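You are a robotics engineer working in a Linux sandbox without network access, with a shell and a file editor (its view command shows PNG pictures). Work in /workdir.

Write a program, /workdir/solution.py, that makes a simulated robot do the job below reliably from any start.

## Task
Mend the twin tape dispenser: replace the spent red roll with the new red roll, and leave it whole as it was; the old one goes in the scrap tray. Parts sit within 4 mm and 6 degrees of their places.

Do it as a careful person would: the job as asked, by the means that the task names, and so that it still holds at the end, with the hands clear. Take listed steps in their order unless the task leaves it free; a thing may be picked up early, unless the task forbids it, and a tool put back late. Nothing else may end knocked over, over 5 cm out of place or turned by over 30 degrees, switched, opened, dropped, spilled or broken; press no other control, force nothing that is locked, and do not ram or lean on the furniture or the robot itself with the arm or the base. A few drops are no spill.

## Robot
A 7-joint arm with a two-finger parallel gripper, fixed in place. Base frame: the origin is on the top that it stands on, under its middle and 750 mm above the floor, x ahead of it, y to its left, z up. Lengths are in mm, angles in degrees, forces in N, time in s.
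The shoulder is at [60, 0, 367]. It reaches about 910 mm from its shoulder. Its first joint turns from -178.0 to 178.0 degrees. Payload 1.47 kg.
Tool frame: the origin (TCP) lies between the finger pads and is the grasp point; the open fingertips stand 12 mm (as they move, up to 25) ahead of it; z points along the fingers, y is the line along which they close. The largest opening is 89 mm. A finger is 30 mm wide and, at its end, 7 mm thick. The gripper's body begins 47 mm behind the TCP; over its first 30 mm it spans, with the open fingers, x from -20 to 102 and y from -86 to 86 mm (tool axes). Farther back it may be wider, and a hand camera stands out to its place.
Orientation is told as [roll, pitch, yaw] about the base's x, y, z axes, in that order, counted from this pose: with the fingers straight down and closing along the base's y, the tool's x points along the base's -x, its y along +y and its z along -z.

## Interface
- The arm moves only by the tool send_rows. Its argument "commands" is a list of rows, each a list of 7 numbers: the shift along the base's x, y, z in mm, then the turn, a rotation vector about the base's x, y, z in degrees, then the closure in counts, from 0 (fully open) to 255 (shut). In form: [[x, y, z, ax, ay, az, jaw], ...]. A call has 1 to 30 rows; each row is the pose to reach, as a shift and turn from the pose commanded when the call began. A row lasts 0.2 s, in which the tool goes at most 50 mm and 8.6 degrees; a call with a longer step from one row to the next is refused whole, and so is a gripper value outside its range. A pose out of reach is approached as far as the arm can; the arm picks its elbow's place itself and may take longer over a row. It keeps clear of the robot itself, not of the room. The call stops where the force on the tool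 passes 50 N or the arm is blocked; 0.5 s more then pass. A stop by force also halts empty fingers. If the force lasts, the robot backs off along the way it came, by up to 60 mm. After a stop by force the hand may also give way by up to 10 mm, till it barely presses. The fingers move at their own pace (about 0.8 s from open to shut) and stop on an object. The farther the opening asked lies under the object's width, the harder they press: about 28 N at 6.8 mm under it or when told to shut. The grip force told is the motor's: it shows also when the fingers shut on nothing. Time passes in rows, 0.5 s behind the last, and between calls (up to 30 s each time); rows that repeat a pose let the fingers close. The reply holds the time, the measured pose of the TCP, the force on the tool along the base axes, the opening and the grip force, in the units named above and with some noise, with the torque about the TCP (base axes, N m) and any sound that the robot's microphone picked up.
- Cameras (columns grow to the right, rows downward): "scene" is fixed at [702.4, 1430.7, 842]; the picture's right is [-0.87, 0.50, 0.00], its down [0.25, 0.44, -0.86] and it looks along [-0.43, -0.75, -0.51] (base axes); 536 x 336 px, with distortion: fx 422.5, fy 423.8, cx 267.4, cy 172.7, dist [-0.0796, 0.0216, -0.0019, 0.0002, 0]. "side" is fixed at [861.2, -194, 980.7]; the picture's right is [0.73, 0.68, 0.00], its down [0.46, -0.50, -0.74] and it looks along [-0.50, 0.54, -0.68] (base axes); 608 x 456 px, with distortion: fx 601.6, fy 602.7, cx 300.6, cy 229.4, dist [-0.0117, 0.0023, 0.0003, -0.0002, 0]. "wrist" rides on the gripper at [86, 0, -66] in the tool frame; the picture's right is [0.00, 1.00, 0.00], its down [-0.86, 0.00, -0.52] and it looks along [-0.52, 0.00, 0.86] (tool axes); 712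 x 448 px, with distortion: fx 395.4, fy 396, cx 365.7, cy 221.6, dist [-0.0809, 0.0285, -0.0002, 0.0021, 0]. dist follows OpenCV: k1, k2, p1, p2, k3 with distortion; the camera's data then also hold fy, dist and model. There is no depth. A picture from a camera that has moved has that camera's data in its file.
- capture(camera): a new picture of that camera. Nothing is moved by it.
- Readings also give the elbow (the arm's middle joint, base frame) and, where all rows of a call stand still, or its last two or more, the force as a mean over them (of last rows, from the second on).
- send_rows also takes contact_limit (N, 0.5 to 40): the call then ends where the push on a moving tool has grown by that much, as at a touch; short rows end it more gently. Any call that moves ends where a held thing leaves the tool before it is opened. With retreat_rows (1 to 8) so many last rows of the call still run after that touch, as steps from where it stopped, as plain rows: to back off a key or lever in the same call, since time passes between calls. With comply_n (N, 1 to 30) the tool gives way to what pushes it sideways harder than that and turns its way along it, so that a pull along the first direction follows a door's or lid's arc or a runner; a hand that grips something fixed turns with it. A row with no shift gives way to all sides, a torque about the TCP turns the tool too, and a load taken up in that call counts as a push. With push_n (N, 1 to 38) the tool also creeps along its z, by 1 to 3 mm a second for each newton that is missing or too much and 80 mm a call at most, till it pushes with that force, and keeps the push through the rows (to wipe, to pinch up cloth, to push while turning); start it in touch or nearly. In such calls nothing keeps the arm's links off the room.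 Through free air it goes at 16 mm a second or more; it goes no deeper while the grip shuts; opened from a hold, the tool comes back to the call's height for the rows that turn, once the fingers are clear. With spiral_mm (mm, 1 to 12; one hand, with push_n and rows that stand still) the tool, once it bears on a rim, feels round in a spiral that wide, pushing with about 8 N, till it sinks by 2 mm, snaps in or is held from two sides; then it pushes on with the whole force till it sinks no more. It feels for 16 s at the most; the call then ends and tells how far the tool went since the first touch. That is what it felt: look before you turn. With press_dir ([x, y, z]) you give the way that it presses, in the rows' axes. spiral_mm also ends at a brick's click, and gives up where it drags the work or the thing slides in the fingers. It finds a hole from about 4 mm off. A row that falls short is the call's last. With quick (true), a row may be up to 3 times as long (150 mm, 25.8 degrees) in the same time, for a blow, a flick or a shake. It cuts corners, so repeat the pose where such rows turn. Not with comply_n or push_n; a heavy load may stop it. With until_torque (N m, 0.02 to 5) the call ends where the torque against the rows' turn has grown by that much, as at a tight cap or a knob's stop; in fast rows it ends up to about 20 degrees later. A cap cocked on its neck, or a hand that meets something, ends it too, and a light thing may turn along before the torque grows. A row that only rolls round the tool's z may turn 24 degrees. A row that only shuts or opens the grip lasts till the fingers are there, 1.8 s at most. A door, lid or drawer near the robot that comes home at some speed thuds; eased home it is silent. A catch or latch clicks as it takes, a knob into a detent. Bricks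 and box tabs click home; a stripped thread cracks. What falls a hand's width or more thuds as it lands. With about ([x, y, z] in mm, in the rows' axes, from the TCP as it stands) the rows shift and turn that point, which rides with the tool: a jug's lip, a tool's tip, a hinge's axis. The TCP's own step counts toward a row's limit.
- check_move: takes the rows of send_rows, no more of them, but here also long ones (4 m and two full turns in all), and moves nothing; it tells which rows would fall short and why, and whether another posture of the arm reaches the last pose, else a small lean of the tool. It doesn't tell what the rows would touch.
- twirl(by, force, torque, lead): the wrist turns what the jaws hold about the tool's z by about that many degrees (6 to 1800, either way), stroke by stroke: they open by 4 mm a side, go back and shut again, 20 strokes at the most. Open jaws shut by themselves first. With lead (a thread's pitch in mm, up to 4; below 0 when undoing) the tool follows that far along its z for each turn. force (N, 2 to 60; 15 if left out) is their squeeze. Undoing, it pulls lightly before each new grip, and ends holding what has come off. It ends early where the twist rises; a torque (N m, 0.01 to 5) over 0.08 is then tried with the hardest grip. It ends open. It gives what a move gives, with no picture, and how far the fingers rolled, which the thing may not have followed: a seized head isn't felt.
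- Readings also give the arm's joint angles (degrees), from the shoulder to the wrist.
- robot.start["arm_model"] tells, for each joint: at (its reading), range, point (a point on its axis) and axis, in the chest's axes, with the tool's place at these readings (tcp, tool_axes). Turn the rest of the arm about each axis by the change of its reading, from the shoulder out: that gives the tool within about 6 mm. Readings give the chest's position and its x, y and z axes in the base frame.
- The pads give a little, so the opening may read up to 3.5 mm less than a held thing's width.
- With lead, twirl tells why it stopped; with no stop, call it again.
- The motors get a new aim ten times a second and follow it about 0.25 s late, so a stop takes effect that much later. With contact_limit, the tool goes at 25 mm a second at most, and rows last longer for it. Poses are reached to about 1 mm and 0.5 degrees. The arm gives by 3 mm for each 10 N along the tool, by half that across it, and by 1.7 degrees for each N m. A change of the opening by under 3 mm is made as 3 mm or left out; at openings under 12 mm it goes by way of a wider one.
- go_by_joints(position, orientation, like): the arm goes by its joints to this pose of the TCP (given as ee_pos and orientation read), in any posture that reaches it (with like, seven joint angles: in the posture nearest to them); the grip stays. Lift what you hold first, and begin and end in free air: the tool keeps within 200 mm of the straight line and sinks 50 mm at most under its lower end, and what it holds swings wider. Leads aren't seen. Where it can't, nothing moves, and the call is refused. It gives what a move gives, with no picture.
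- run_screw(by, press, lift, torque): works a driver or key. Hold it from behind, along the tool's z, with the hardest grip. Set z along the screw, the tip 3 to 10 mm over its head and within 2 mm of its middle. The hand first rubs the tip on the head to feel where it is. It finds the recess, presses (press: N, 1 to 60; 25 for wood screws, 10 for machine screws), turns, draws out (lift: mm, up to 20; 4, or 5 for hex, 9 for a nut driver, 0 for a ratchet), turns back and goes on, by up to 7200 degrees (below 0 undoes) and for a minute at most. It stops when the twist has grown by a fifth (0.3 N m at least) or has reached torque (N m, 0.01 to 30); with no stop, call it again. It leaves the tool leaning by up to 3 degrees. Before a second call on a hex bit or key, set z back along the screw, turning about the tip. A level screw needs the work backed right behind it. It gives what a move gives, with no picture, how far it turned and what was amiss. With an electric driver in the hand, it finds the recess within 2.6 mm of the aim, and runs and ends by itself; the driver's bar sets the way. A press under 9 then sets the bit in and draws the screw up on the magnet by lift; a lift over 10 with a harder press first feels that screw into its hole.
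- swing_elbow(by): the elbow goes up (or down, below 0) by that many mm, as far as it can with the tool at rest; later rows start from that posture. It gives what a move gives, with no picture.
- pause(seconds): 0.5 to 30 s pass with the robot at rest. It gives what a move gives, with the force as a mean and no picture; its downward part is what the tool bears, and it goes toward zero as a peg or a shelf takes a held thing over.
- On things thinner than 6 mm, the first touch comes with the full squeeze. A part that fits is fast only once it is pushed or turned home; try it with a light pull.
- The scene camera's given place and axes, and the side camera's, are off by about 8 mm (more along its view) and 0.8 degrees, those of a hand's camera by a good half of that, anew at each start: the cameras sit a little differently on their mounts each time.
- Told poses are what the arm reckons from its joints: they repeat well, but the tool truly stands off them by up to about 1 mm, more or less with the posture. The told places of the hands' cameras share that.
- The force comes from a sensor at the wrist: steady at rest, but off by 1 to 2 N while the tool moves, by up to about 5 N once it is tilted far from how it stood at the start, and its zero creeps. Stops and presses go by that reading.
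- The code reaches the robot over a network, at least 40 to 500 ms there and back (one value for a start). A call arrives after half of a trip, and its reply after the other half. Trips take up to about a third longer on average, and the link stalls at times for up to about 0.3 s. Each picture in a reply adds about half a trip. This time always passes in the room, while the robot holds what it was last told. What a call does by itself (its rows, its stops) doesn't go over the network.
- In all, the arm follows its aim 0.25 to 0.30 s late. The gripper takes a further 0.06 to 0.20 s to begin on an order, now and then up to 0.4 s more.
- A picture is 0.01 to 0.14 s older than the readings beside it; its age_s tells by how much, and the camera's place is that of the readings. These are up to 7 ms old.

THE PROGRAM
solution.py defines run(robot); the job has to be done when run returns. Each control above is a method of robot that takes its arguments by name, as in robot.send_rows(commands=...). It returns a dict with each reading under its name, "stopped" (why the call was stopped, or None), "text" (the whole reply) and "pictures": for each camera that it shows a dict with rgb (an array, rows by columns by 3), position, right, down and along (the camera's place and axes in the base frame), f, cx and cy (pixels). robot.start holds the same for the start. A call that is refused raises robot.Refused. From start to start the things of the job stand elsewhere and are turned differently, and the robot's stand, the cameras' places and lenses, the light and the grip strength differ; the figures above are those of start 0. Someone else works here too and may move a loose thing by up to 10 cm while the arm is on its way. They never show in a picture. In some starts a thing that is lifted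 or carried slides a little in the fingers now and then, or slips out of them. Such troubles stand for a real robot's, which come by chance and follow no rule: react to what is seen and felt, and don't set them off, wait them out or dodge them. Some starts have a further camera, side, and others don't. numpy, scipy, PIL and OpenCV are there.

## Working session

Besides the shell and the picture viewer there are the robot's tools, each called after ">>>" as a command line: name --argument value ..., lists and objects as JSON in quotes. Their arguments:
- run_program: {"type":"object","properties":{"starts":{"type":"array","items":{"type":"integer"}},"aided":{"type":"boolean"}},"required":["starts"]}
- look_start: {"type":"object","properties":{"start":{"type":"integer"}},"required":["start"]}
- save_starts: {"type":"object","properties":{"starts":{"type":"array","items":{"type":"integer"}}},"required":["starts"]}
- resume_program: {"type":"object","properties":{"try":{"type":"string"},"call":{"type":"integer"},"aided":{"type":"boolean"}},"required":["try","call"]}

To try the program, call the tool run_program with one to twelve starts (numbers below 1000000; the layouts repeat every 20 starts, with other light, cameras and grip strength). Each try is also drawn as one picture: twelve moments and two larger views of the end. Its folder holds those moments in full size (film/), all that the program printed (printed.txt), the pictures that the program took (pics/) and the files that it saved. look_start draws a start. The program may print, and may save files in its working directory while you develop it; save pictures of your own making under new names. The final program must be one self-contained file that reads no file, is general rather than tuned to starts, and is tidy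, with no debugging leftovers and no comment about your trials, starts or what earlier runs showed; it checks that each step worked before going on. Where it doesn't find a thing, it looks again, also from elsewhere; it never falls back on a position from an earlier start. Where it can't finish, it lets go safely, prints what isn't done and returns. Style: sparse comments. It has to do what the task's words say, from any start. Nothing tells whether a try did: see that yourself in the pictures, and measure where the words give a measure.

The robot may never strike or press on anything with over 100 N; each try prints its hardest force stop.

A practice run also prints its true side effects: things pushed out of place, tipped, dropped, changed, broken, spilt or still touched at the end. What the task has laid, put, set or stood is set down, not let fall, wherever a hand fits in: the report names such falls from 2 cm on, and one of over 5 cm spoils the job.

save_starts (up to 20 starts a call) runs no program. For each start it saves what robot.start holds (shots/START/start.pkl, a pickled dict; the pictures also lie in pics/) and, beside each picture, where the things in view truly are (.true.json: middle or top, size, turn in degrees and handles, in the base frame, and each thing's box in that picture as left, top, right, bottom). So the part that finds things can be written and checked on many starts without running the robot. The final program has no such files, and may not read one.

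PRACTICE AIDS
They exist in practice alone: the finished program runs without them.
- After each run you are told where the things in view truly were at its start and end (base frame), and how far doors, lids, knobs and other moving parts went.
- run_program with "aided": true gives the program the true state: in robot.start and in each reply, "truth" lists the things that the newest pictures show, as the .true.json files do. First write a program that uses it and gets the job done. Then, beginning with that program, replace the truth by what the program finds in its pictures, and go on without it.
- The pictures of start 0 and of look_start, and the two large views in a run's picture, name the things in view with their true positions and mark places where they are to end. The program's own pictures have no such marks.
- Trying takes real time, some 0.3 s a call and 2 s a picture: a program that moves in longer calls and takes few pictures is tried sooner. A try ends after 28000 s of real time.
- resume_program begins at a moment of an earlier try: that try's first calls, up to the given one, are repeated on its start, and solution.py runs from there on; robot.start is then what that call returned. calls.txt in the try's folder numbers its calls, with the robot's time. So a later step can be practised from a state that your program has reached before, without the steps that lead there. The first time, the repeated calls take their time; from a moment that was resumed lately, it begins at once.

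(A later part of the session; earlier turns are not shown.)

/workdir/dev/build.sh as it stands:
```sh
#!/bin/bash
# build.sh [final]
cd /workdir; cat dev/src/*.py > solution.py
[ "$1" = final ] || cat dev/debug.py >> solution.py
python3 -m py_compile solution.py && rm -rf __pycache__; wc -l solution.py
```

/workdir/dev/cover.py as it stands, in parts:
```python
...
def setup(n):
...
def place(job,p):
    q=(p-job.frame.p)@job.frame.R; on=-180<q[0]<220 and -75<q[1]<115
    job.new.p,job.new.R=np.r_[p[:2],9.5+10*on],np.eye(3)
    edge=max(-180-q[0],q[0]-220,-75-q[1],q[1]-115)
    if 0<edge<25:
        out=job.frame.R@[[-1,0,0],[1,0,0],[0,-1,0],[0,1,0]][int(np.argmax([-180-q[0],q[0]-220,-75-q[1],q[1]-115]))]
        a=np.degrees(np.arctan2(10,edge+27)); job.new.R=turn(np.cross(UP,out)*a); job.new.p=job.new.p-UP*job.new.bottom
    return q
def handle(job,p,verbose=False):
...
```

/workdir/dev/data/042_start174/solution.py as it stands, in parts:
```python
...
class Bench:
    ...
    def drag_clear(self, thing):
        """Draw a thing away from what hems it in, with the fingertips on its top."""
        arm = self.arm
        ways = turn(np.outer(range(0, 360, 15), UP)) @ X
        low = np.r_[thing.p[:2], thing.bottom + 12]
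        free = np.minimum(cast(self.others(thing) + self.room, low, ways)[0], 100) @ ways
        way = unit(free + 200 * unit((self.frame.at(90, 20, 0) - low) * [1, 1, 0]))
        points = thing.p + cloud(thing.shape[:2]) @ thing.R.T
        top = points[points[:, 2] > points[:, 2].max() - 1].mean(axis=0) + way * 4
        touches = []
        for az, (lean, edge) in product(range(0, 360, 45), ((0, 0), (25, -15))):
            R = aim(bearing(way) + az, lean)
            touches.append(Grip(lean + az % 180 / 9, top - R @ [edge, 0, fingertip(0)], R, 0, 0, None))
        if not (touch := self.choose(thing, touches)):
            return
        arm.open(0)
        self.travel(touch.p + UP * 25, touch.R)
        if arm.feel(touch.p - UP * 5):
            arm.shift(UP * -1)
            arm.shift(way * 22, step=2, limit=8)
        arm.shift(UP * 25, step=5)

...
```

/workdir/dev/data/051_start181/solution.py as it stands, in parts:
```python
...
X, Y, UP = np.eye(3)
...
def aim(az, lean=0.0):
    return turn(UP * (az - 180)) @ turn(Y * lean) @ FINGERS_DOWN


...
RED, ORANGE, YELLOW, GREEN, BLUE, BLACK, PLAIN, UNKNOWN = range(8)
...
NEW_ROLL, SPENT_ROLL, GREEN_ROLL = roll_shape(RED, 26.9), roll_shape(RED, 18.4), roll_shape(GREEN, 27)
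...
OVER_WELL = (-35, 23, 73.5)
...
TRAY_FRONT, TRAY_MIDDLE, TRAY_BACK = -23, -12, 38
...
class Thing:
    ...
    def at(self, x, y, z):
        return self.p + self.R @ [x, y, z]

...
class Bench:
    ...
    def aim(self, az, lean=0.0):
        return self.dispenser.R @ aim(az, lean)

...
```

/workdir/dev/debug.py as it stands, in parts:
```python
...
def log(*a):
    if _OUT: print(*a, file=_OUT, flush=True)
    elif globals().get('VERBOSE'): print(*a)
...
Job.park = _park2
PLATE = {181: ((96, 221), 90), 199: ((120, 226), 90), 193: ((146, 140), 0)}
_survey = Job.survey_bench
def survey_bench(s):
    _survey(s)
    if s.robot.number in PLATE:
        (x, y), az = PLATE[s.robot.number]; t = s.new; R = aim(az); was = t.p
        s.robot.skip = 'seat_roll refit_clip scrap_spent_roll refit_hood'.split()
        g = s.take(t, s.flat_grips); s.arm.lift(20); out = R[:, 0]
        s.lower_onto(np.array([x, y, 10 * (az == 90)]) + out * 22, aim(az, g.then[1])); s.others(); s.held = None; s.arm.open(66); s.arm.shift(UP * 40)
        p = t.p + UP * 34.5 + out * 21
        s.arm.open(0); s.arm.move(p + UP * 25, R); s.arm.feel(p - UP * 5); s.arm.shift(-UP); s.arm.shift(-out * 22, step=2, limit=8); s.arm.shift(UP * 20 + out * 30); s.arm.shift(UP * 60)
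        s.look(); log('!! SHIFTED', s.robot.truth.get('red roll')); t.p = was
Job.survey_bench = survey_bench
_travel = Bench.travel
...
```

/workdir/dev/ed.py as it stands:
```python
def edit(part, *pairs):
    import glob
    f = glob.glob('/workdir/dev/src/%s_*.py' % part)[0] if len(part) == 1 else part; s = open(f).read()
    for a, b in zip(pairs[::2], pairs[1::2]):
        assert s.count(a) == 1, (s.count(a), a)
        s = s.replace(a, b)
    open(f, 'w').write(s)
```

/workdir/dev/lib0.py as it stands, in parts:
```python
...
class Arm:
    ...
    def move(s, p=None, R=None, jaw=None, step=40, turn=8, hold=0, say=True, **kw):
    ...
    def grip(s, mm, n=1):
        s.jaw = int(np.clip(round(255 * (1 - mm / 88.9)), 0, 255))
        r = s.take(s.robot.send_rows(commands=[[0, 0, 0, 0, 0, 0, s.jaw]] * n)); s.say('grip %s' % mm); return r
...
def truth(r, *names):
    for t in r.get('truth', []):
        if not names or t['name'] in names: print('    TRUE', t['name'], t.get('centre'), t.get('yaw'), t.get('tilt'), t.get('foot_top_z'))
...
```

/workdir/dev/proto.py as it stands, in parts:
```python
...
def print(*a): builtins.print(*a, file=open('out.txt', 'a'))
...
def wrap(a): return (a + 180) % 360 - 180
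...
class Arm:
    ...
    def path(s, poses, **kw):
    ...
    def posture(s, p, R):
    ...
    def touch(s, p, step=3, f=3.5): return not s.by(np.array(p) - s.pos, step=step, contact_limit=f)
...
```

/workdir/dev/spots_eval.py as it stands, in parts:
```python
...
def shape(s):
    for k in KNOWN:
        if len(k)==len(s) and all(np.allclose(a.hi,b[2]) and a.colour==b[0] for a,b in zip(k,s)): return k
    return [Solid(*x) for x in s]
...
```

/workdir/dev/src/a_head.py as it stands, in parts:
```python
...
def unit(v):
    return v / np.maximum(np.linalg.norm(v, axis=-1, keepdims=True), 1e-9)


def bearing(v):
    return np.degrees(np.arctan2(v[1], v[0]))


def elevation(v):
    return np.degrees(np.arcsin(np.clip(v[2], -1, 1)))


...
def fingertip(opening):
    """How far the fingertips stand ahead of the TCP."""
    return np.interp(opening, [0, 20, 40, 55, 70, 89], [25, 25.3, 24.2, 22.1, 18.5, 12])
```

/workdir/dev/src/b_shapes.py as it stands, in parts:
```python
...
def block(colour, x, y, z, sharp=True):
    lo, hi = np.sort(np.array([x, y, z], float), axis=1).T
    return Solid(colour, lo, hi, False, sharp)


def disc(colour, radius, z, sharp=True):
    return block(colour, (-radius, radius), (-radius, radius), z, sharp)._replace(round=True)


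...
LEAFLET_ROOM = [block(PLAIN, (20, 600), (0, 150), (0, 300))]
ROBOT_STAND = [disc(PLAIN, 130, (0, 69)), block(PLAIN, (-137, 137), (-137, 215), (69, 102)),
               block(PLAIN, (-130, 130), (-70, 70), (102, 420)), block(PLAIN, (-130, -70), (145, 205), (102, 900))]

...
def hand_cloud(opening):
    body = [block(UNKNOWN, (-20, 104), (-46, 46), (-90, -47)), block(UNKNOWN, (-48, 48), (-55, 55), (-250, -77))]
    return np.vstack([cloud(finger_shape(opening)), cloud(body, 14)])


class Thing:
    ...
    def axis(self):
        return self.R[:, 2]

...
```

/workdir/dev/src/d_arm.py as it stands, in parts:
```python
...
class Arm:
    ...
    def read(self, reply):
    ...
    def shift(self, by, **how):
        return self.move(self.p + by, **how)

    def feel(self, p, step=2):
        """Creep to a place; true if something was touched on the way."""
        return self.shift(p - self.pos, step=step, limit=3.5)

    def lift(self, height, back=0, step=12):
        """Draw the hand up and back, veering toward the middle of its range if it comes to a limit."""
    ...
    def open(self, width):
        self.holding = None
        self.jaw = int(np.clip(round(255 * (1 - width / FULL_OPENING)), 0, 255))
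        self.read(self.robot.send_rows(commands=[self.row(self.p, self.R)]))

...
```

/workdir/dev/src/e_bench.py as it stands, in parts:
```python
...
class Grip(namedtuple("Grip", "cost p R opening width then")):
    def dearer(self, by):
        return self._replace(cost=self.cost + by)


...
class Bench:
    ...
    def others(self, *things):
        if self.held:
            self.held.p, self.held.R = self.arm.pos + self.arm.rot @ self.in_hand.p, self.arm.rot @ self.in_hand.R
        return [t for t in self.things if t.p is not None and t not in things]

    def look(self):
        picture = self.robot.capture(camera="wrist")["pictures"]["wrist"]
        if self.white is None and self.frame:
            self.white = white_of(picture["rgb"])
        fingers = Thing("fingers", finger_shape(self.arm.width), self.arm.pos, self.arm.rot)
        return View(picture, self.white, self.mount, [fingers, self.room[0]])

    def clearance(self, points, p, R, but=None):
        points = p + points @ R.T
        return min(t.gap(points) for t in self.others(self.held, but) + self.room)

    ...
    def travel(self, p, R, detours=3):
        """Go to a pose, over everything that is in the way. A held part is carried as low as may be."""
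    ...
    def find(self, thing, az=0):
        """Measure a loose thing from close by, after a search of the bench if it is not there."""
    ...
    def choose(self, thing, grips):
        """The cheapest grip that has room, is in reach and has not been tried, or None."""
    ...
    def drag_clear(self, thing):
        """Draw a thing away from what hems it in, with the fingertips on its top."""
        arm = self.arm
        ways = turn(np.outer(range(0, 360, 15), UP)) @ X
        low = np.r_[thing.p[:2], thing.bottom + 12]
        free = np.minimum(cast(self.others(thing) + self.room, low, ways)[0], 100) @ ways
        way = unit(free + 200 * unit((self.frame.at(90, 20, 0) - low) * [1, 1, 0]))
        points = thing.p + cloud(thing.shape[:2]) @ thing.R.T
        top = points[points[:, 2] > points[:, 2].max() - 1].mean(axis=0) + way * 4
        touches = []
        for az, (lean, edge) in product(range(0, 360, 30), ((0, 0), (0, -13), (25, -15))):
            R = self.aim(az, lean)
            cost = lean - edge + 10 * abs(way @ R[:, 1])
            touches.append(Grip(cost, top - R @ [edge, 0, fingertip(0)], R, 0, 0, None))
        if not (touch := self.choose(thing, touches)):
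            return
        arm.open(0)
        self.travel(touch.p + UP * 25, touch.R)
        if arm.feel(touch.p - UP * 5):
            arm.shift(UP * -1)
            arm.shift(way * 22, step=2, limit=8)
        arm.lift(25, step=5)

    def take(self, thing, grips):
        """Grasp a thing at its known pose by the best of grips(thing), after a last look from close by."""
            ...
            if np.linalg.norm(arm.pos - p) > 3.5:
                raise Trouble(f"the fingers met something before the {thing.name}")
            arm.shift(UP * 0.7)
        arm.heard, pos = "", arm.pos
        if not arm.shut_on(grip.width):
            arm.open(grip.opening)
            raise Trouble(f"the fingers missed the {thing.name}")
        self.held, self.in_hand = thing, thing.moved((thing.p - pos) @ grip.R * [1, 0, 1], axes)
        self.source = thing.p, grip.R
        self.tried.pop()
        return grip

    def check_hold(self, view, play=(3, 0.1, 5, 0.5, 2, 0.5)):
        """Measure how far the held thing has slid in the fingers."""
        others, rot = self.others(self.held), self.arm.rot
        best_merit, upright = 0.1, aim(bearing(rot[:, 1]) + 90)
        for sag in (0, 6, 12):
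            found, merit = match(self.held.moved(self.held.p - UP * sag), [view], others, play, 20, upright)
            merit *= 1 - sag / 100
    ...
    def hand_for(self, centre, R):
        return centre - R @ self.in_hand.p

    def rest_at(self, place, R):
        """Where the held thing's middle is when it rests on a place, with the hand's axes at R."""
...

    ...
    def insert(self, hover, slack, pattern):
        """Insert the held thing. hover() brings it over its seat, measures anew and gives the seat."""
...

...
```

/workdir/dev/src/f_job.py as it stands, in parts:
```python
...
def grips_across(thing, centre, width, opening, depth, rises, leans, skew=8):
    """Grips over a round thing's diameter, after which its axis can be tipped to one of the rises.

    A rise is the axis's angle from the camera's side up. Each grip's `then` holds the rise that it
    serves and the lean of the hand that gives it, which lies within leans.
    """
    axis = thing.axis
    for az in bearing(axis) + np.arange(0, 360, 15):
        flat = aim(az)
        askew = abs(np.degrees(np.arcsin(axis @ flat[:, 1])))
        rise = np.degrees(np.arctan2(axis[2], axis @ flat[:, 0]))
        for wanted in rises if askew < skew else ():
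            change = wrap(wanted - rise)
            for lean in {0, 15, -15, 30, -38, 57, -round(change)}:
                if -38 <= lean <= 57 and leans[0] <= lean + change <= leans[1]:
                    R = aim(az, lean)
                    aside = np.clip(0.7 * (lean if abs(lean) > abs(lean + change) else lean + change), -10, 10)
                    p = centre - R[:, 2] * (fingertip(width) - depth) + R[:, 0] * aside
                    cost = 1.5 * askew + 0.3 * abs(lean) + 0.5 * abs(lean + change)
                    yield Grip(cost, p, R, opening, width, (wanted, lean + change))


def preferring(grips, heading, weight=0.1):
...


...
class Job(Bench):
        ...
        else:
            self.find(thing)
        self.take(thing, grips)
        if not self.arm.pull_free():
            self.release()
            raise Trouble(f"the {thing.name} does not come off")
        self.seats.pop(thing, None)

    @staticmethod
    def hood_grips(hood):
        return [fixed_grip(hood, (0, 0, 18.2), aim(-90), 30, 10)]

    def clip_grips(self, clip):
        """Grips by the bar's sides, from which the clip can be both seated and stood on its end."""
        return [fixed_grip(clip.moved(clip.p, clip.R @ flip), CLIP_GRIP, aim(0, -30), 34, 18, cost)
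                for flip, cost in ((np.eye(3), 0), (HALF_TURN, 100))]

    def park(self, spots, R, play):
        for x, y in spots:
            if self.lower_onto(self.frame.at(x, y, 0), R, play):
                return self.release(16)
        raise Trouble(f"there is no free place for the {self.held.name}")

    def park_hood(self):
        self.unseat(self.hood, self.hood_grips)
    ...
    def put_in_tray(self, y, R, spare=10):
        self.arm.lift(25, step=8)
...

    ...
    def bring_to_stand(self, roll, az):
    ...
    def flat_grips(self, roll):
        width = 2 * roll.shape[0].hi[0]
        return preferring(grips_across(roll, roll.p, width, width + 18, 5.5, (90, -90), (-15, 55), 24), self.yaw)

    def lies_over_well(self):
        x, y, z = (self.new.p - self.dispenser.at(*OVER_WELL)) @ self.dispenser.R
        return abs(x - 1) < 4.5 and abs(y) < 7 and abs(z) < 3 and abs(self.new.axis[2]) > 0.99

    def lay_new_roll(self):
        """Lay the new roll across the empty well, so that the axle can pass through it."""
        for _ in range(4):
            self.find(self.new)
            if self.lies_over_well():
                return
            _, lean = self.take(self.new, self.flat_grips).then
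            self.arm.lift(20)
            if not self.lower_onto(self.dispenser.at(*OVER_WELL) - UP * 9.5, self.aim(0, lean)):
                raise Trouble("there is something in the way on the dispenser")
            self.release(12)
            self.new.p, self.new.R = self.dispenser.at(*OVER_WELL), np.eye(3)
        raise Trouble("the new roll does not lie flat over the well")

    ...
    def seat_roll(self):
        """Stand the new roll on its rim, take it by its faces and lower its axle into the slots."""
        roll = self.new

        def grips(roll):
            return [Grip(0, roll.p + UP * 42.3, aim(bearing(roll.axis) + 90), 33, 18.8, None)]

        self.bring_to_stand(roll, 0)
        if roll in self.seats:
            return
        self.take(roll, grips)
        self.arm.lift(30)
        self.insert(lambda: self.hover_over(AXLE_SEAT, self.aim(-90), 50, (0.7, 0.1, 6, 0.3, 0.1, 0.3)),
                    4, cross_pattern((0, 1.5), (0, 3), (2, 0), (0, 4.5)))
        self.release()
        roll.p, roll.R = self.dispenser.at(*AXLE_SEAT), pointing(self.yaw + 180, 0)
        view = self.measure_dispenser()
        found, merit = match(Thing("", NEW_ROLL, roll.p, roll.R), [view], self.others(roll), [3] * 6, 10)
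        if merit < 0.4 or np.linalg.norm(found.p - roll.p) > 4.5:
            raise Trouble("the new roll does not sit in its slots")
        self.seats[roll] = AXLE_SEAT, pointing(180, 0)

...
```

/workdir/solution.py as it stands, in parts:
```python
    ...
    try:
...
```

```bash
cd /workdir && python3 - <<'E'
import sys; sys.path.insert(0,'dev')
from ed import edit
edit('e','''        for az, (lean, edge) in product(range(0, 360, 30), ((0, 0), (0, -13), (25, -15))):
            R = self.aim(az, lean)
            cost = lean - edge + 10 * abs(way @ R[:, 1])
            touches.append(Grip(cost, top - R @ [edge, 0, fingertip(0)], R, 0, 0, None))
''','''        for az, (lean, edge) in product(range(0, 360, 45), ((0, 0), (25, -15))):
            R = aim(bearing(way) + az, lean)
            touches.append(Grip(lean + az % 180 / 9, top - R @ [edge, 0, fingertip(0)], R, 0, 0, None))
''','''        top = points[points[:, 2] > points[:, 2].max() - 1].mean(axis=0) + way * 4
''','''        top = points[points[:, 2] > points[:, 2].max() - 1].mean(axis=0)
        top += way * (-6 if thing.shape[0].round else 4)  # a ring pressed on its leading rim would wedge
''','if arm.feel(touch.p - UP * 5):','if arm.feel(touch.p - UP * 10):')
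edit('f','{0, 15, -15, 30, -38, 57, -round(change)}','{0, -8, 15, -15, 30, -38, 57, -round(change)}',
'''        width = 2 * roll.shape[0].hi[0]
        return preferring(grips_across(roll, roll.p, width, width + 18, 5.5, (90, -90), (-15, 55), 24), self.yaw)
''','''        """Grips from which a roll can be laid flat; those by the pads' rear edge serve beside an obstacle."""
        width = 2 * roll.shape[0].hi[0]
        grips = preferring(grips_across(roll, roll.p, width, width + 18, 5.5, (90, -90), (-15, 55), 24), self.yaw)
        return grips + [g.dearer(25)._replace(p=g.p + g.R[:, 0] * (9 - (g.p - roll.p) @ g.R[:, 0]))
                        for g in grips if g.then[1] < 0]
''')
edit('/workdir/dev/debug.py','''        p = t.p + UP * 34.5 + out * 21
        s.arm.open(0); s.arm.move(p + UP * 25, R); s.arm.feel(p - UP * 5); s.arm.shift(-UP); s.arm.shift(-out * 22, step=2, limit=8); s.arm.shift(UP * 20 + out * 30); s.arm.shift(UP * 60)
''','''        p = t.p + UP * 24 + out * 52; R = aim(az, -10)
        s.arm.open(0); s.arm.move(p + UP * 35, R); s.arm.feel(p); s.arm.shift(-out * 27, step=2, limit=8); s.arm.shift(out * 5); s.arm.shift(UP * 90)
''','''_survey = Job.survey_bench
def survey_bench(s):
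    _survey(s)
    if s.robot.number in PLATE:
        (x, y), az = PLATE[s.robot.number]; t = s.new; R = aim(az); was = t.p
''','''_survey = Job.free_spool
def free_spool(s):
    _survey(s)
    if s.robot.number in PLATE:
        (x, y), az = PLATE.pop(s.robot.number); t = s.new; R = aim(az); was = t.p
''','Job.survey_bench = survey_bench','Job.free_spool = free_spool',
"PLATE = {181: ((96, 221), 90), 199: ((120, 226), 90), 193: ((146, 140), 0)}","PLATE = {181: ((96, 221), 90), 199: ((120, 222), 90), 193: ((146, 140), 0), 196: ((70, 220), 90), 182: ((150, 180), 0)}")
E
cat > /tmp/t.py <<'E'
import sys,time; sys.path.insert(0,'/workdir/dev')
from cover import *
np.set_printoptions(precision=1,suppress=True)
for n,P in ((1,[(94,222),(113,224),(75,222),(94,218),(94,214),(94,210),(125,212),(168,230)]),(19,[(120,222),(85,253),(70,225)]),(13,[(146,140),(150,110),(150,180),(140,180)]),(16,[(70,220),(100,212)])):
    job,T=setup(n)
    for p in P:
        t=time.time(); print(n,p,handle(job,np.r_[p,0.],True),round(time.time()-t,1))
E
python3 /tmp/t.py
```

```text
grip az 0 lean -8 68.57284241012553 (90, np.float64(-8.0)) [ 0.  11.2 15.4]
1 (94, 222) . 1.1
grip az 0 lean -8 82.84743704196208 (90, np.float64(-8.0)) [ 0.  11.2 15.4]
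1 (113, 224) . 1.2
grip az 0 lean -8 70.46158036805633 (90, np.float64(-8.0)) [ 0.  11.2 15.4]
1 (75, 222) . 1.1
1 (94, 218) x 1.2
1 (94, 214) x 1.2
1 (94, 210) x 1.2
1 (125, 212) x 1.2
grip az -30 lean -8 24.880062544404904 (90, np.float64(-8.0)) [-1.6 -2.8 17.4]
1 (168, 230) . 1.5
grip az 0 lean -8 64.6455378974339 (90, np.float64(-8.0)) [ 0.  11.2 15.4]
19 (120, 222) . 1.1
grip az 0 lean -8 17.09839940733164 (90, np.float64(-8.0)) [ 0.  -3.2 17.4]
19 (85, 253) . 1.5
grip az 0 lean -8 97.33015875924204 (90, np.float64(-8.0)) [ 0.  11.2 15.4]
19 (70, 225) . 1.2
13 (146, 140) x 1.1
grip az -75 lean -15 209.6326720272565 (90, np.float64(-15.0)) [12.6  3.4 13.9]
13 (150, 110) . 1.2
grip az -90 lean -8 123.00003310938493 (90, np.float64(-8.0)) [11.2  0.  15.4]
13 (150, 180) . 1.3
grip az -90 lean -15 139.6245709084702 (90, np.float64(-15.0)) [13.   0.  13.9]
13 (140, 180) . 1.1
16 (70, 220) x 1.1
16 (100, 212) x 1.2
```

```bash
cd /workdir && cat > /tmp/t2.py <<'E'
import sys,time; sys.path.insert(0,'/workdir/dev')
from cover import *
np.set_printoptions(precision=1,suppress=True)
for n,p in ((16,(70,220)),(13,(146,140)),(1,(94,216))):
    job,T=setup(n); place(job,np.r_[p,0.]); print(n,job.new.p,job.new.axis)
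    for g in job.flat_grips(job.new):
        pts=hand_cloud(g.opening); tips=pts[:,2]>-5
        b=job.clearance(pts[~tips],g.p,g.R,job.new); t=job.clearance(pts[tips],g.p,g.R,job.new)
        if b>-4: print('  az %.0f lean %.0f'%(wrap(bearing(g.R[:,1])+90-job.yaw),elevation(g.R[:,0])),g.p-job.new.p,round(b,1),round(t,1),job.arm.kinematics.posture(g.p,g.R),job.arm.kinematics.posture(g.p+UP*70,g.R)[0])
E
python3 /tmp/t2.py
```

```text
16 [ 70.  220.   16.1] [-0.  -0.3  1. ]
  az -180 lean 30 [ 0.  -0.3 19.5] -2.2 5.9 (np.int64(45), array([  33.9,   34.4,   45. ,  148.3,  -40.8,   46.8, -151.1])) 112.58666205186955
13 [146.  140.    9.5] [0. 0. 1.]
  az -90 lean -15 [-5.3  0.  18.8] -3.5 -3.6 (np.float64(17.18484684489283), array([ 65.5,  16.5,   0. , 168.4,  84.1,  13.7, -19.2])) 104.39808570423565
  az -90 lean -15 [13.   0.  13.9] 8.2 -4.4 (np.float64(7.674922334204268), array([ 60.4,  18.5,   0. , 166.5,  79.3,  13.2, -19.4])) 67.89100504286921
  az -90 lean -8 [11.2  0.  15.4] 3.9 -4.8 (np.float64(18.665028953720935), array([ 69.1,  19.5,   0. , 165.2, 103.9,   7.7, -35. ])) 239.73290623084017
  az -75 lean -15 [12.6  3.4 13.9] -0.2 -4.4 (np.float64(9.86484879995487), array([ 62.4,  18.4,   0. , 167. ,  66.1,  12. , -19.2])) 58.59451751240442
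  az -105 lean -15 [12.6 -3.4 13.9] -1.6 -2.6 (np.float64(7.069200390414494), array([ 58.4,  18.5,   0. , 166.4,  92.1,  14.4, -19.4])) 94.26792692767606
1 [ 94.  216.   19.5] [0. 0. 1.]
  az 0 lean -15 [ 0.  13.  13.9] -0.5 1.5 (np.int64(0), array([ 81.4,  17. ,   0. , 161.6,  -7.9,  16.4,  -0.7])) 0
  az 0 lean -8 [ 0.  11.2 15.4] -1.0 4.4 (np.int64(10), array([ 61. ,  16.7,  10. , 165. , -41.9,   8.2,  22.7])) 27.055573765953227
```

```bash
cd /workdir && python3 - <<'E'
import sys; sys.path.insert(0,'dev')
from ed import edit
edit('f','(9 - (g.p','(10 - (g.p')
edit('/workdir/dev/debug.py',"193: ((146, 140), 0), 196: ((70, 220), 90), 182: ((150, 180), 0)","193: ((153, 130), 0), 182: ((147, 190), 0)",'R = aim(az, -10)','R = aim(az, -10 if az else -18)','10 * (az == 90)','10 * (y > 180)')
E
dev/build.sh
```

```text
1647 solution.py
```

>>> run_program --starts '[181,199,193,182]' --aided true

```text
start 181: the program ran to its end; ended at 349 s after 201 calls; force stops 0; side effects: none; picture: runs/053_start181/film.png
truly, at the start (base frame, mm): green roll middle [130.0, 391.0, 54.0], turned 63.0 degrees; spool clip middle [130.0, 391.0, 74.0], turned 90.0 degrees; red roll middle [168.0, 230.0, 20.0], turned 78.0 degrees; spool clip middle [130.0, 329.0, 74.0], turned 90.0 degrees; dust hood middle [129.0, 360.0, 77.0], turned 90.0 degrees; spent red roll middle [130.0, 329.0, 54.0], turned 66.0 degrees; scrap tray top [140.0, 522.0, 14.0], turned 90.0 degrees; twin tape dispenser middle [150.0, 360.0, 37.0], turned 90.0 degrees; tape work board middle [130.0, 380.0, 5.0], turned 90.0 degrees; scrap tray middle [140.0, 522.0, 24.0], turned 90.0 degrees
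truly, at the end (base frame, mm): ribbed spool middle [130.0, 392.0, 54.0], turned 180.0 degrees; ribbed spool middle [126.0, 324.0, 74.0], turned -154.0 degrees; green roll middle [130.0, 392.0, 54.0], turned 180.0 degrees; spool clip middle [130.0, 392.0, 74.0], turned 90.0 degrees; red roll middle [126.0, 324.0, 74.0], turned 102.0 degrees; spool clip middle [162.0, 660.0, 25.0], turned -65.0 degrees; dust hood middle [51.0, 658.0, 35.0], turned 90.0 degrees; spent red roll middle [103.0, 524.0, 24.0], turned 161.0 degrees; scrap tray top [140.0, 523.0, 14.0], turned 90.0 degrees; twin tape dispenser middle [150.0, 361.0, 37.0], turned 90.0 degrees; tape work board middle [130.0, 381.0, 5.0], turned 90.0 degrees; scrap tray middle [140.0, 523.0, 24.0], turned 90.0 degrees; tape dispenser middle [-34.0, 174.0, 22.0], turned 91.0 degrees; full tape roll middle [-117.0, 343.0, 6.0], turned 90.0 degrees
truly, parts that move: top pedestal drawer slides from 0 (shut) to 405 (open) mm: 0 at the start, 0 to 0 on the way, 0 at the end
The new red roll is in, clip and hood are back on, and the spent roll is in the tray.

start 199: the program ran to its end; ended at 302 s after 190 calls; force stops 0; side effects: none; picture: runs/053_start199/film.png
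truly, at the start (base frame, mm): ribbed spool middle [180.0, 391.0, 54.0], turned 65.0 degrees; ribbed spool middle [180.0, 329.0, 54.0], turned 66.0 degrees; green roll middle [180.0, 391.0, 54.0], turned 65.0 degrees; spool clip middle [180.0, 391.0, 74.0], turned 90.0 degrees; red roll middle [85.0, 253.0, 19.0], turned -102.0 degrees; spool clip middle [180.0, 329.0, 74.0], turned 90.0 degrees; dust hood middle [179.0, 360.0, 77.0], turned 90.0 degrees; spent red roll middle [180.0, 329.0, 54.0], turned 66.0 degrees; scrap tray top [190.0, 522.0, 14.0], turned 90.0 degrees; tape dispenser leaflet middle [-54.0, 630.0, 133.0], turned 91.0 degrees; twin tape dispenser middle [200.0, 360.0, 37.0], turned 90.0 degrees; scrap tray middle [190.0, 522.0, 24.0], turned 90.0 degrees; tape work board middle [180.0, 380.0, 5.0], turned 90.0 degrees; full tape roll middle [-67.0, 343.0, 6.0], turned 90.0 degrees
truly, at the end (base frame, mm): ribbed spool middle [180.0, 391.0, 54.0], turned 168.0 degrees; ribbed spool middle [178.0, 326.0, 74.0], turned 124.0 degrees; green roll middle [180.0, 391.0, 54.0], turned 168.0 degrees; spool clip middle [180.0, 391.0, 74.0], turned 90.0 degrees; red roll middle [178.0, 326.0, 74.0], turned -94.0 degrees; spool clip middle [213.0, 660.0, 25.0], turned -65.0 degrees; dust hood middle [102.0, 661.0, 35.0], turned 90.0 degrees; spent red roll middle [154.0, 523.0, 24.0], turned 161.0 degrees; scrap tray top [190.0, 522.0, 14.0], turned 90.0 degrees; twin tape dispenser middle [200.0, 360.0, 37.0], turned 90.0 degrees; tape work board middle [180.0, 380.0, 5.0], turned 90.0 degrees; scrap tray middle [190.0, 522.0, 24.0], turned 90.0 degrees; tape dispenser middle [16.0, 174.0, 22.0], turned 91.0 degrees; full tape roll middle [-67.0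, 343.0, 6.0], turned 90.0 degrees; tape dispenser leaflet middle [-54.0, 630.0, 133.0], turned 91.0 degrees
truly, parts that move: top pedestal drawer slides from 0 (shut) to 405 (open) mm: 0 at the start, 0 to 0 on the way, 0 at the end; cable hatch flap turns from 0 (shut) to 100 (open) degrees: 37 at the start, 37 to 37 on the way, 37 at the end
The new red roll is in, clip and hood are back on, and the spent roll is in the tray.

start 193: the program ran to its end; ended at 293 s after 172 calls; force stops 0; side effects: none; picture: runs/053_start193/film.png
truly, at the start (base frame, mm): ribbed spool middle [230.0, 391.0, 54.0], turned 67.0 degrees; ribbed spool middle [230.0, 329.0, 54.0], turned 67.0 degrees; green roll middle [230.0, 391.0, 54.0], turned 67.0 degrees; spool clip middle [230.0, 391.0, 74.0], turned 90.0 degrees; red roll middle [215.0, 168.0, 16.0], turned -87.0 degrees; spool clip middle [230.0, 329.0, 74.0], turned 90.0 degrees; dust hood middle [229.0, 360.0, 77.0], turned 90.0 degrees; spent red roll middle [230.0, 329.0, 54.0], turned 67.0 degrees; scrap tray top [240.0, 522.0, 14.0], turned 90.0 degrees; twin tape dispenser middle [250.0, 360.0, 37.0], turned 90.0 degrees; scrap tray middle [240.0, 522.0, 24.0], turned 90.0 degrees; tape work board middle [230.0, 380.0, 5.0], turned 90.0 degrees; tape dispenser leaflet middle [-24.0, 596.0, 133.0], turned 87.0 degrees
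truly, at the end (base frame, mm): ribbed spool middle [230.0, 391.0, 54.0], turned 178.0 degrees; ribbed spool middle [202.0, 524.0, 38.0], turned 161.0 degrees; green roll middle [230.0, 391.0, 54.0], turned 178.0 degrees; spool clip middle [230.0, 391.0, 74.0], turned 90.0 degrees; red roll middle [249.0, 325.0, 47.0], turned 0.0 degrees; spool clip middle [263.0, 660.0, 25.0], turned -65.0 degrees; dust hood middle [152.0, 658.0, 35.0], turned 90.0 degrees; spent red roll middle [202.0, 523.0, 24.0], turned 160.0 degrees; scrap tray top [240.0, 522.0, 14.0], turned 90.0 degrees; twin tape dispenser middle [250.0, 360.0, 37.0], turned 90.0 degrees; tape work board middle [230.0, 380.0, 5.0], turned 90.0 degrees; scrap tray middle [240.0, 522.0, 24.0], turned 90.0 degrees; tape dispenser middle [66.0, 174.0, 22.0], turned 91.0 degrees; tape spool middle [51.0, 174.0, 33.0], turned 118.0 degrees; nearly used-up tape roll middle [51.0, 171.0, 33.0], turned 106.0 degrees; full tape roll middle [-17.0, 343.0, 6.0], turned 90.0 degrees
truly, parts that move: top pedestal drawer slides from 0 (shut) to 405 (open) mm: 0 at the start, 0 to 0 on the way, 0 at the end
fit_spool: a pose is out of reach
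fit_spool: there is something in the way on the dispenser
fit_spool: there is no free way for the hand
fit_spool: there is no free way for the hand
fit_spool: there is no free way for the hand
fit_spool: there is no free way for the hand
fit_spool: there is no free way for the hand
fit_spool: there is no free way for the hand
fit_spool: there is no free way for the hand
fit_spool: there is no free way for the hand
recover: there is no free way for the hand
recover: there is no free way for the hand
recover: there is no free way for the hand
recover: there is no free way for the hand
recover: there is no free way for the hand
recover: there is no free way for the hand
recover: there is no free way for the hand
recover: there is no free way for the hand
recover: there is no free way for the hand
recover: there is no free way for the hand
Stopped, since there is no free way for the hand. Not done: click the new roll onto the spool; seat the new roll; put the clip back; leave the spent roll in the tray; put the hood back; bring the hand clear.

start 182: the program ran to its end; ended at 429 s after 282 calls; force stops 0; side effects: none; picture: runs/053_start182/film.png
truly, at the start (base frame, mm): green roll middle [230.0, 391.0, 54.0], turned 67.0 degrees; spool clip middle [230.0, 391.0, 74.0], turned 90.0 degrees; red roll middle [231.0, 171.0, 16.0], turned 74.0 degrees; spool clip middle [230.0, 329.0, 74.0], turned 90.0 degrees; dust hood middle [229.0, 360.0, 77.0], turned 90.0 degrees; spent red roll middle [230.0, 329.0, 54.0], turned 67.0 degrees; scrap tray top [240.0, 522.0, 14.0], turned 90.0 degrees; twin tape dispenser middle [250.0, 360.0, 37.0], turned 90.0 degrees
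truly, at the end (base frame, mm): ribbed spool middle [230.0, 391.0, 54.0], turned 169.0 degrees; ribbed spool middle [203.0, 524.0, 38.0], turned 161.0 degrees; green roll middle [230.0, 391.0, 54.0], turned 169.0 degrees; spool clip middle [230.0, 391.0, 74.0], turned 90.0 degrees; red roll middle [231.0, 337.0, 47.0], turned 180.0 degrees; spool clip middle [261.0, 662.0, 25.0], turned -65.0 degrees; dust hood middle [151.0, 658.0, 35.0], turned 90.0 degrees; spent red roll middle [204.0, 524.0, 24.0], turned 161.0 degrees; scrap tray top [240.0, 522.0, 14.0], turned 90.0 degrees; twin tape dispenser middle [250.0, 360.0, 37.0], turned 90.0 degrees; tape work board middle [230.0, 380.0, 5.0], turned 90.0 degrees; scrap tray middle [240.0, 522.0, 24.0], turned 90.0 degrees; tape spool middle [51.0, 174.0, 33.0], turned 118.0 degrees; tape dispenser middle [66.0, 174.0, 22.0], turned 91.0 degrees; nearly used-up tape roll middle [51.0, 171.0, 33.0], turned 106.0 degrees; full tape roll middle [-17.0, 343.0, 6.0], turned 90.0 degrees
truly, parts that move: top pedestal drawer slides from 0 (shut) to 405 (open) mm: 0 at the start, 0 to 0 on the way, 0 at the end
fit_spool: there is no room to take the new roll
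fit_spool: there is no room to take the new roll
fit_spool: there is no room to take the new roll
fit_spool: there is no room to take the new roll
fit_spool: there is no room to take the new roll
fit_spool: there is no room to take the new roll
fit_spool: there is no room to take the new roll
fit_spool: there is no room to take the new roll
fit_spool: there is no room to take the new roll
fit_spool: there is no room to take the new roll
Stopped, since there is no room to take the new roll. Not done: click the new roll onto the spool; seat the new roll; put the clip back; leave the spent roll in the tray; put the hood back; bring the hand clear.
```

```bash
cd /workdir && rm -rf dev/data/051_*; cp -r runs/053_start193 runs/053_start182 dev/data/; for s in 181 199; do echo == $s; grep -A12 SHIFTED runs/053_start$s/out.txt | cut -c1-200; done; for s in 193 182; do echo == $s; grep -A24 SHIFTED runs/053_start$s/out.txt | cut -c1-230; done
```

```text
== 181
!! SHIFTED [{'name': 'red roll', 'centre': [96.0, 244.0, 20.0], 'size': [54.0, 54.0, 19.0], 'yaw': 101.0, 'tilt': 0, 'foot_top_z': [10.0, 29.0]}]
FIT_SPOOL 136 241.3
   140 245.4 spot True 0.94/2 new roll at [-115.9   54.    19.5] rise -90 err [ 0.3  0.5 -0.5] tilt 0
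   144 250.9 spot True 0.94/2 new roll at [-115.9   54.    19.6] rise -90 err [ 0.2  0.5 -0.4] tilt 0
   145 250.9 choose az -1 lean -8 then [-90.  -8.]
   152 267.4 take [ 5.5  0.  17.3] new roll at [-115.9   53.9   19.6] rise -90 err [ 0.2  0.4 -0.4] tilt 0 w 54.0 [0.94]
   carry new roll [(157, 157), (157, 137)] 126
   157 274.0 check_hold [ 4.6 -0.1 17.1] new roll at [-35.7  23.1 108.7] rise -90 err [-0.6 -0.4 -0.3] tilt 0 [0.97, 0.94, 1.0]
   159 280.6 feel True short [-0.2  0.3 12.1] f [ 0.  -0.5  0.3]
   165 287.1 spot True 0.94/2 new roll at [-34.2  23.3  73.6] rise 90 err [-0.  -0.2 -0.4] tilt 0
   169 291.7 find_spool spot True spool at [163.2  46.2  37.1] rise 84 err [-0.7  0.8 -0.9] tilt 175 [0.85, 0.99]
   170 291.7 choose az -44 lean -6 then [90.  0.]
   176 304.4 take [ 3.7  0.  29.9] spool at [163.   46.3  37.1] rise 84 err [-0.8  0.9 -0.9] tilt 175 w 29.6 [0.96]
== 199
!! SHIFTED [{'name': 'red roll', 'centre': [121.0, 239.0, 20.0], 'size': [54.0, 54.0, 19.0], 'yaw': -102.0, 'tilt': 0, 'foot_top_z': [10.0, 29.0]}]
FIT_SPOOL 132 214.7
   136 218.0 spot True 0.95/2 new roll at [-120.8   78.6   19.5] rise -90 err [ 0.5 -0.5 -0.5] tilt 0
   137 218.0 choose az -9 lean -8 then [-90.  -8.]
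   143 229.8 take [ 5.7 -0.  17. ] new roll at [-120.5   79.1   19.5] rise -90 err [ 0.8  0.  -0.5] tilt 0 w 54.1 [0.97]
   carry new roll [(157, 157), (157, 137)] 126
   148 237.2 check_hold [ 6.   0.  18.3] new roll at [-35.   22.9 106.8] rise -80 err [ 0.3 -0.2 -1.2] tilt 11 [0.99, 0.97, 1.0]
   150 242.7 feel True short [-0.1  0.1 11.7] f [0.  0.2 0.3]
   156 248.2 spot True 0.96/2 new roll at [-33.9  22.6  73.6] rise 90 err [ 0.5 -0.5 -0.4] tilt 0
   160 253.5 find_spool spot True spool at [163.3  46.3  37.4] rise 81 err [ 0.6 -0.8 -0.6] tilt 173 [0.83, 1.0]
   161 253.5 choose az 37 lean -8 then [90.   0.1]
   167 264.9 take [ 5.8  0.  29. ] spool at [163.1  46.4  37.4] rise 81 err [ 0.4 -0.7 -0.6] tilt 173 w 29.9 [0.96]
   carry spool [(131, 158)] 158
== 193
!! SHIFTED [{'name': 'red roll', 'centre': [161.0, 129.0, 10.0], 'size': [54.0, 54.0, 19.0], 'yaw': -86.0, 'tilt': 0, 'foot_top_z': [0.0, 19.0]}]
FIT_SPOOL 134 228.1
   138 232.4 spot True 0.91/2 new roll at [-231.1   87.7    9.5] rise 90 err [ 0.2  0.5 -0.5] tilt 0
   142 238.1 spot True 0.94/2 new roll at [-231.    87.3    9.5] rise 90 err [ 0.2  0.1 -0.5] tilt 0
   143 238.1 choose az -80 lean -8 then [90. -8.]
       147 246.8 ["out of reach, approached as far as the arm can: row 1 (row 1: the arm would meet the robot's body; short by 5.0 mm and 0.0 degrees"] [-0.4, 0.0, -0.1]
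!! TROUBLE 147 246.8 a pose is out of reach ['fit_spool', 'lay_new_roll', 'take', '_travel2', 'travel', 'move', 'halt']
   152 252.1 spot True 0.92/2 new roll at [-231.    87.4    9.5] rise 90 err [ 0.3  0.2 -0.5] tilt 0
   153 252.1 choose az -83 lean -8 then [90. -8.]
   161 271.3 take [-9.8 -0.  16.8] new roll at [-231.1   87.3    9.5] rise 90 err [ 0.2  0.2 -0.5] tilt 0 w 54.0 [0.99]
   carry new roll [(145, 145)] 124
   167 280.4 check_hold [-8.9 -0.  15.7] new roll at [-33.3  23.5 109.7] rise 89 err [2.6 0.3 2.7] tilt 49 [0.3, 0.29, 0.0]
   169 285.2 feel True short [-0.   1.  29.7] f [-0.4  1.2  1. ]
!! TROUBLE 169 285.2 there is something in the way on the dispenser ['fit_spool', 'lay_new_roll']
RECOVER 169 285.2
!! TROUBLE 169 285.2 there is no free way for the hand ['recover', '_travel2', 'travel']
LET_GO 169 285.2
   170 290.3 feel True short [ -0.5  -0.2 106. ] f [-1.3  2.2  1.5]
cpu 22.408723046
== 182
!! SHIFTED [{'name': 'red roll', 'centre': [148.0, 195.0, 20.0], 'size': [54.0, 54.0, 19.0], 'yaw': 118.0, 'tilt': 0, 'foot_top_z': [10.0, 29.0]}]
FIT_SPOOL 137 219.4
   141 223.4 spot True 0.95/2 new roll at [-165.3   99.9   19.5] rise 90 err [-2.7  1.1 -0.5] tilt 0
   145 228.2 spot True 0.91/2 new roll at [-165.4   99.5   19.6] rise 90 err [-2.8  0.8 -0.4] tilt 0
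   146 228.2 choose az -89 lean -15 then [ 90. -15.]
   153 243.7 take [-10.1   0.   17.3] new roll at [-165.   100.3   19.6] rise 90 err [-2.3  1.6 -0.4] tilt 0 w 53.6 [0.99]
   carry new roll [(153, 153), (153, 133)] 123
   158 249.8 check_hold [-9.7  0.  20.9] new roll at [-35.5  22.7 104.6] rise 90 err [-4.9  0.9 -2.4] tilt 79 [0.27, 0.29, 0.29]
   160 256.2 feel True short [-0.2  0.5  4.8] f [-0.2 -0.5  0.8]
   166 261.5 spot True 0.86/2 new roll at [-36.3  23.7  47.2] rise 1 err [-0.7  1.9  0.2] tilt 90
   166 261.5 choose False
   167 261.5 choose az -14 lean 0 then None
   170 270.4 feel True short [0.3 0.1 6.9] f [0.  0.  0.3]
   173 276.1 drag_clear False
!! TROUBLE 173 276.1 there is no room to take the new roll ['fit_spool', 'lay_new_roll', 'take']
   178 280.1 spot True 0.82/2 new roll at [-37.4  23.2  46.6] rise 1 err [-0.8  1.4 -0.4] tilt 90
   178 280.1 choose False
   179 280.1 choose az -12 lean 0 then None
   182 287.3 feel True short [0.2 0.2 7.6] f [0.  0.  0.4]
   185 292.9 drag_clear False
!! TROUBLE 185 292.9 there is no room to take the new roll ['fit_spool', 'lay_new_roll', 'take']
   190 296.9 spot True 0.85/2 new roll at [-37.4  24.7  46.8] rise 1 err [-0.8  1.9 -0.2] tilt 90
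   190 296.9 choose False
   191 296.9 choose az -14 lean 0 then None
   194 304.0 feel True short [0.5 0.2 7.4] f [-0.2 -0.1  0.6]
```

```bash
cd /workdir && python3 - <<'E'
import sys; sys.path.insert(0,'dev')
from ed import edit
edit('b','''ROBOT_STAND = [disc(PLAIN, 130, (0, 69)), block(PLAIN, (-137, 137), (-137, 215), (69, 102)),
               block(PLAIN, (-130, 130), (-70, 70), (102, 420)), block(PLAIN, (-130, -70), (145, 205), (102, 900))]''',
'''OVERHANG = block(PLAIN, (-137, 137), (-137, 215), (69, 102))
ROBOT_STAND = [disc(PLAIN, 130, (0, 69)), OVERHANG, block(PLAIN, (-130, 130), (-70, 70), (102, 420)),
               block(PLAIN, (-130, -70), (145, 205), (102, 900))]''')
edit('e','''        self.source = thing.p, grip.R
        self.tried.pop()
        return grip
''','''        self.tried.pop()
        away = (thing.p - np.clip(thing.p, OVERHANG.lo, OVERHANG.hi)) * [1, 1, 0]
        way_out = unit(away) * max(0, thing.radius + 6 - np.linalg.norm(away))
        self.source = thing.p + way_out, grip.R
        if way_out.any():
            arm.lift(22)
            arm.shift(way_out, step=6)
        return grip
''')
edit('f','''    def lies_over_well(self):
''','''    @staticmethod
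    def face_grips(roll):
        """Grips by the faces, on the top of a roll that stands on its rim."""
        top = roll.p + unit(UP - roll.axis * roll.axis[2]) * 22
        return [Grip(cost, top + UP * 20.3, aim(bearing(roll.axis) + side), 33, 18.8, None)
                for cost, side in ((0, 90), (200, -90))]

    def lies_over_well(self):
''','''        for _ in range(4):
            self.find(self.new)
            if self.lies_over_well():
                return
            _, lean = self.take(self.new, self.flat_grips).then
''','''        roll = self.new
        for _ in range(4):
            self.find(roll)
            if self.lies_over_well():
                return
            if abs(roll.axis[2]) < 0.4 and not self.choose(roll, self.flat_grips(roll)):
                self.take(roll, self.face_grips)
                self.put_in_tray(TRAY_FRONT, self.tray.R @ aim(0), 14)
                continue
            _, lean = self.take(roll, self.flat_grips).then
''','''            self.new.p, self.new.R = self.dispenser.at(*OVER_WELL), np.eye(3)
''','''            roll.p, roll.R = self.dispenser.at(*OVER_WELL), np.eye(3)
''','''        roll = self.new

        def grips(roll):
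            return [Grip(0, roll.p + UP * 42.3, aim(bearing(roll.axis) + 90), 33, 18.8, None)]

        self.bring_to_stand(roll, 0)
        if roll in self.seats:
            return
        self.take(roll, grips)
''','''        roll = self.new
        self.bring_to_stand(roll, 0)
        if roll in self.seats:
            return
        self.take(roll, self.face_grips)
''','''        top = roll.p + unit(UP - roll.axis * roll.axis[2]) * 22
        return [Grip(cost, top + UP * 20.3, aim(bearing(roll.axis) + side), 33, 18.8, None)
                for cost, side in ((0, 90), (200, -90))]
''','''        top = roll.p + unit(UP - roll.axis * roll.axis[2]) * 22
        sides = (90, -90) if roll.shape is NEW_ROLL else (90,)
        return [Grip(0, top + UP * 20.3, aim(bearing(roll.axis) + side), 33, 18.8, None) for side in sides]
''')
s=open('dev/debug.py').read()
a=s.index("        g = s.take(t, s.flat_grips); s.arm.lift(20)"); b=s.index("        s.look(); log('!! SHIFTED', s.robot.truth.get('red roll'))")
s=s[:a]+'''        if az is None:
            g = s.take(t, lambda r: [k for k in s.flat_grips(r) if k.then[1] == 30]); s.arm.lift(20); R = s.aim(0, -38)
            s.travel(s.hand_for(s.dispenser.at(x, y, 120), R), R); s.arm.feel(s.hand_for(s.dispenser.at(x, y, 80), R)); s.others(); s.held = None; s.arm.open(64); s.arm.shift(UP * 60); was = t.p
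        else:
            g = s.take(t, lambda r: [k for k in s.flat_grips(r) if k.then[1] == (-8 if az else -15) and (k.p - r.p) @ k.R[:, 0] > 9]); s.arm.lift(20); out = aim(az)[:, 0]; R = aim(az, g.then[1])
            p = s.hand_for(s.rest_at(np.array([x, y, 10 * (y > 180)]), R), R)
            s.travel(p + out * 40 + UP * 35, R); s.arm.move(p + out * 40 + UP * 22); s.arm.move(p + UP * 22, step=4, limit=5); s.arm.feel(p - UP * 5)
            s.others(); s.held = None; s.arm.open(66); s.arm.shift(UP * 30); s.arm.shift(UP * 60 + out * 30)
'''+s[b:]
s=s.replace("t = s.new; R = aim(az); was = t.p","t = s.new; was = t.p").replace("182: ((147, 190), 0)","182: ((147, 195), 0), 184: ((-26, 20), None), 188: ((-26, 10), None)")
open('dev/debug.py','w').write(s)
E
dev/build.sh
```

```text
1665 solution.py
```

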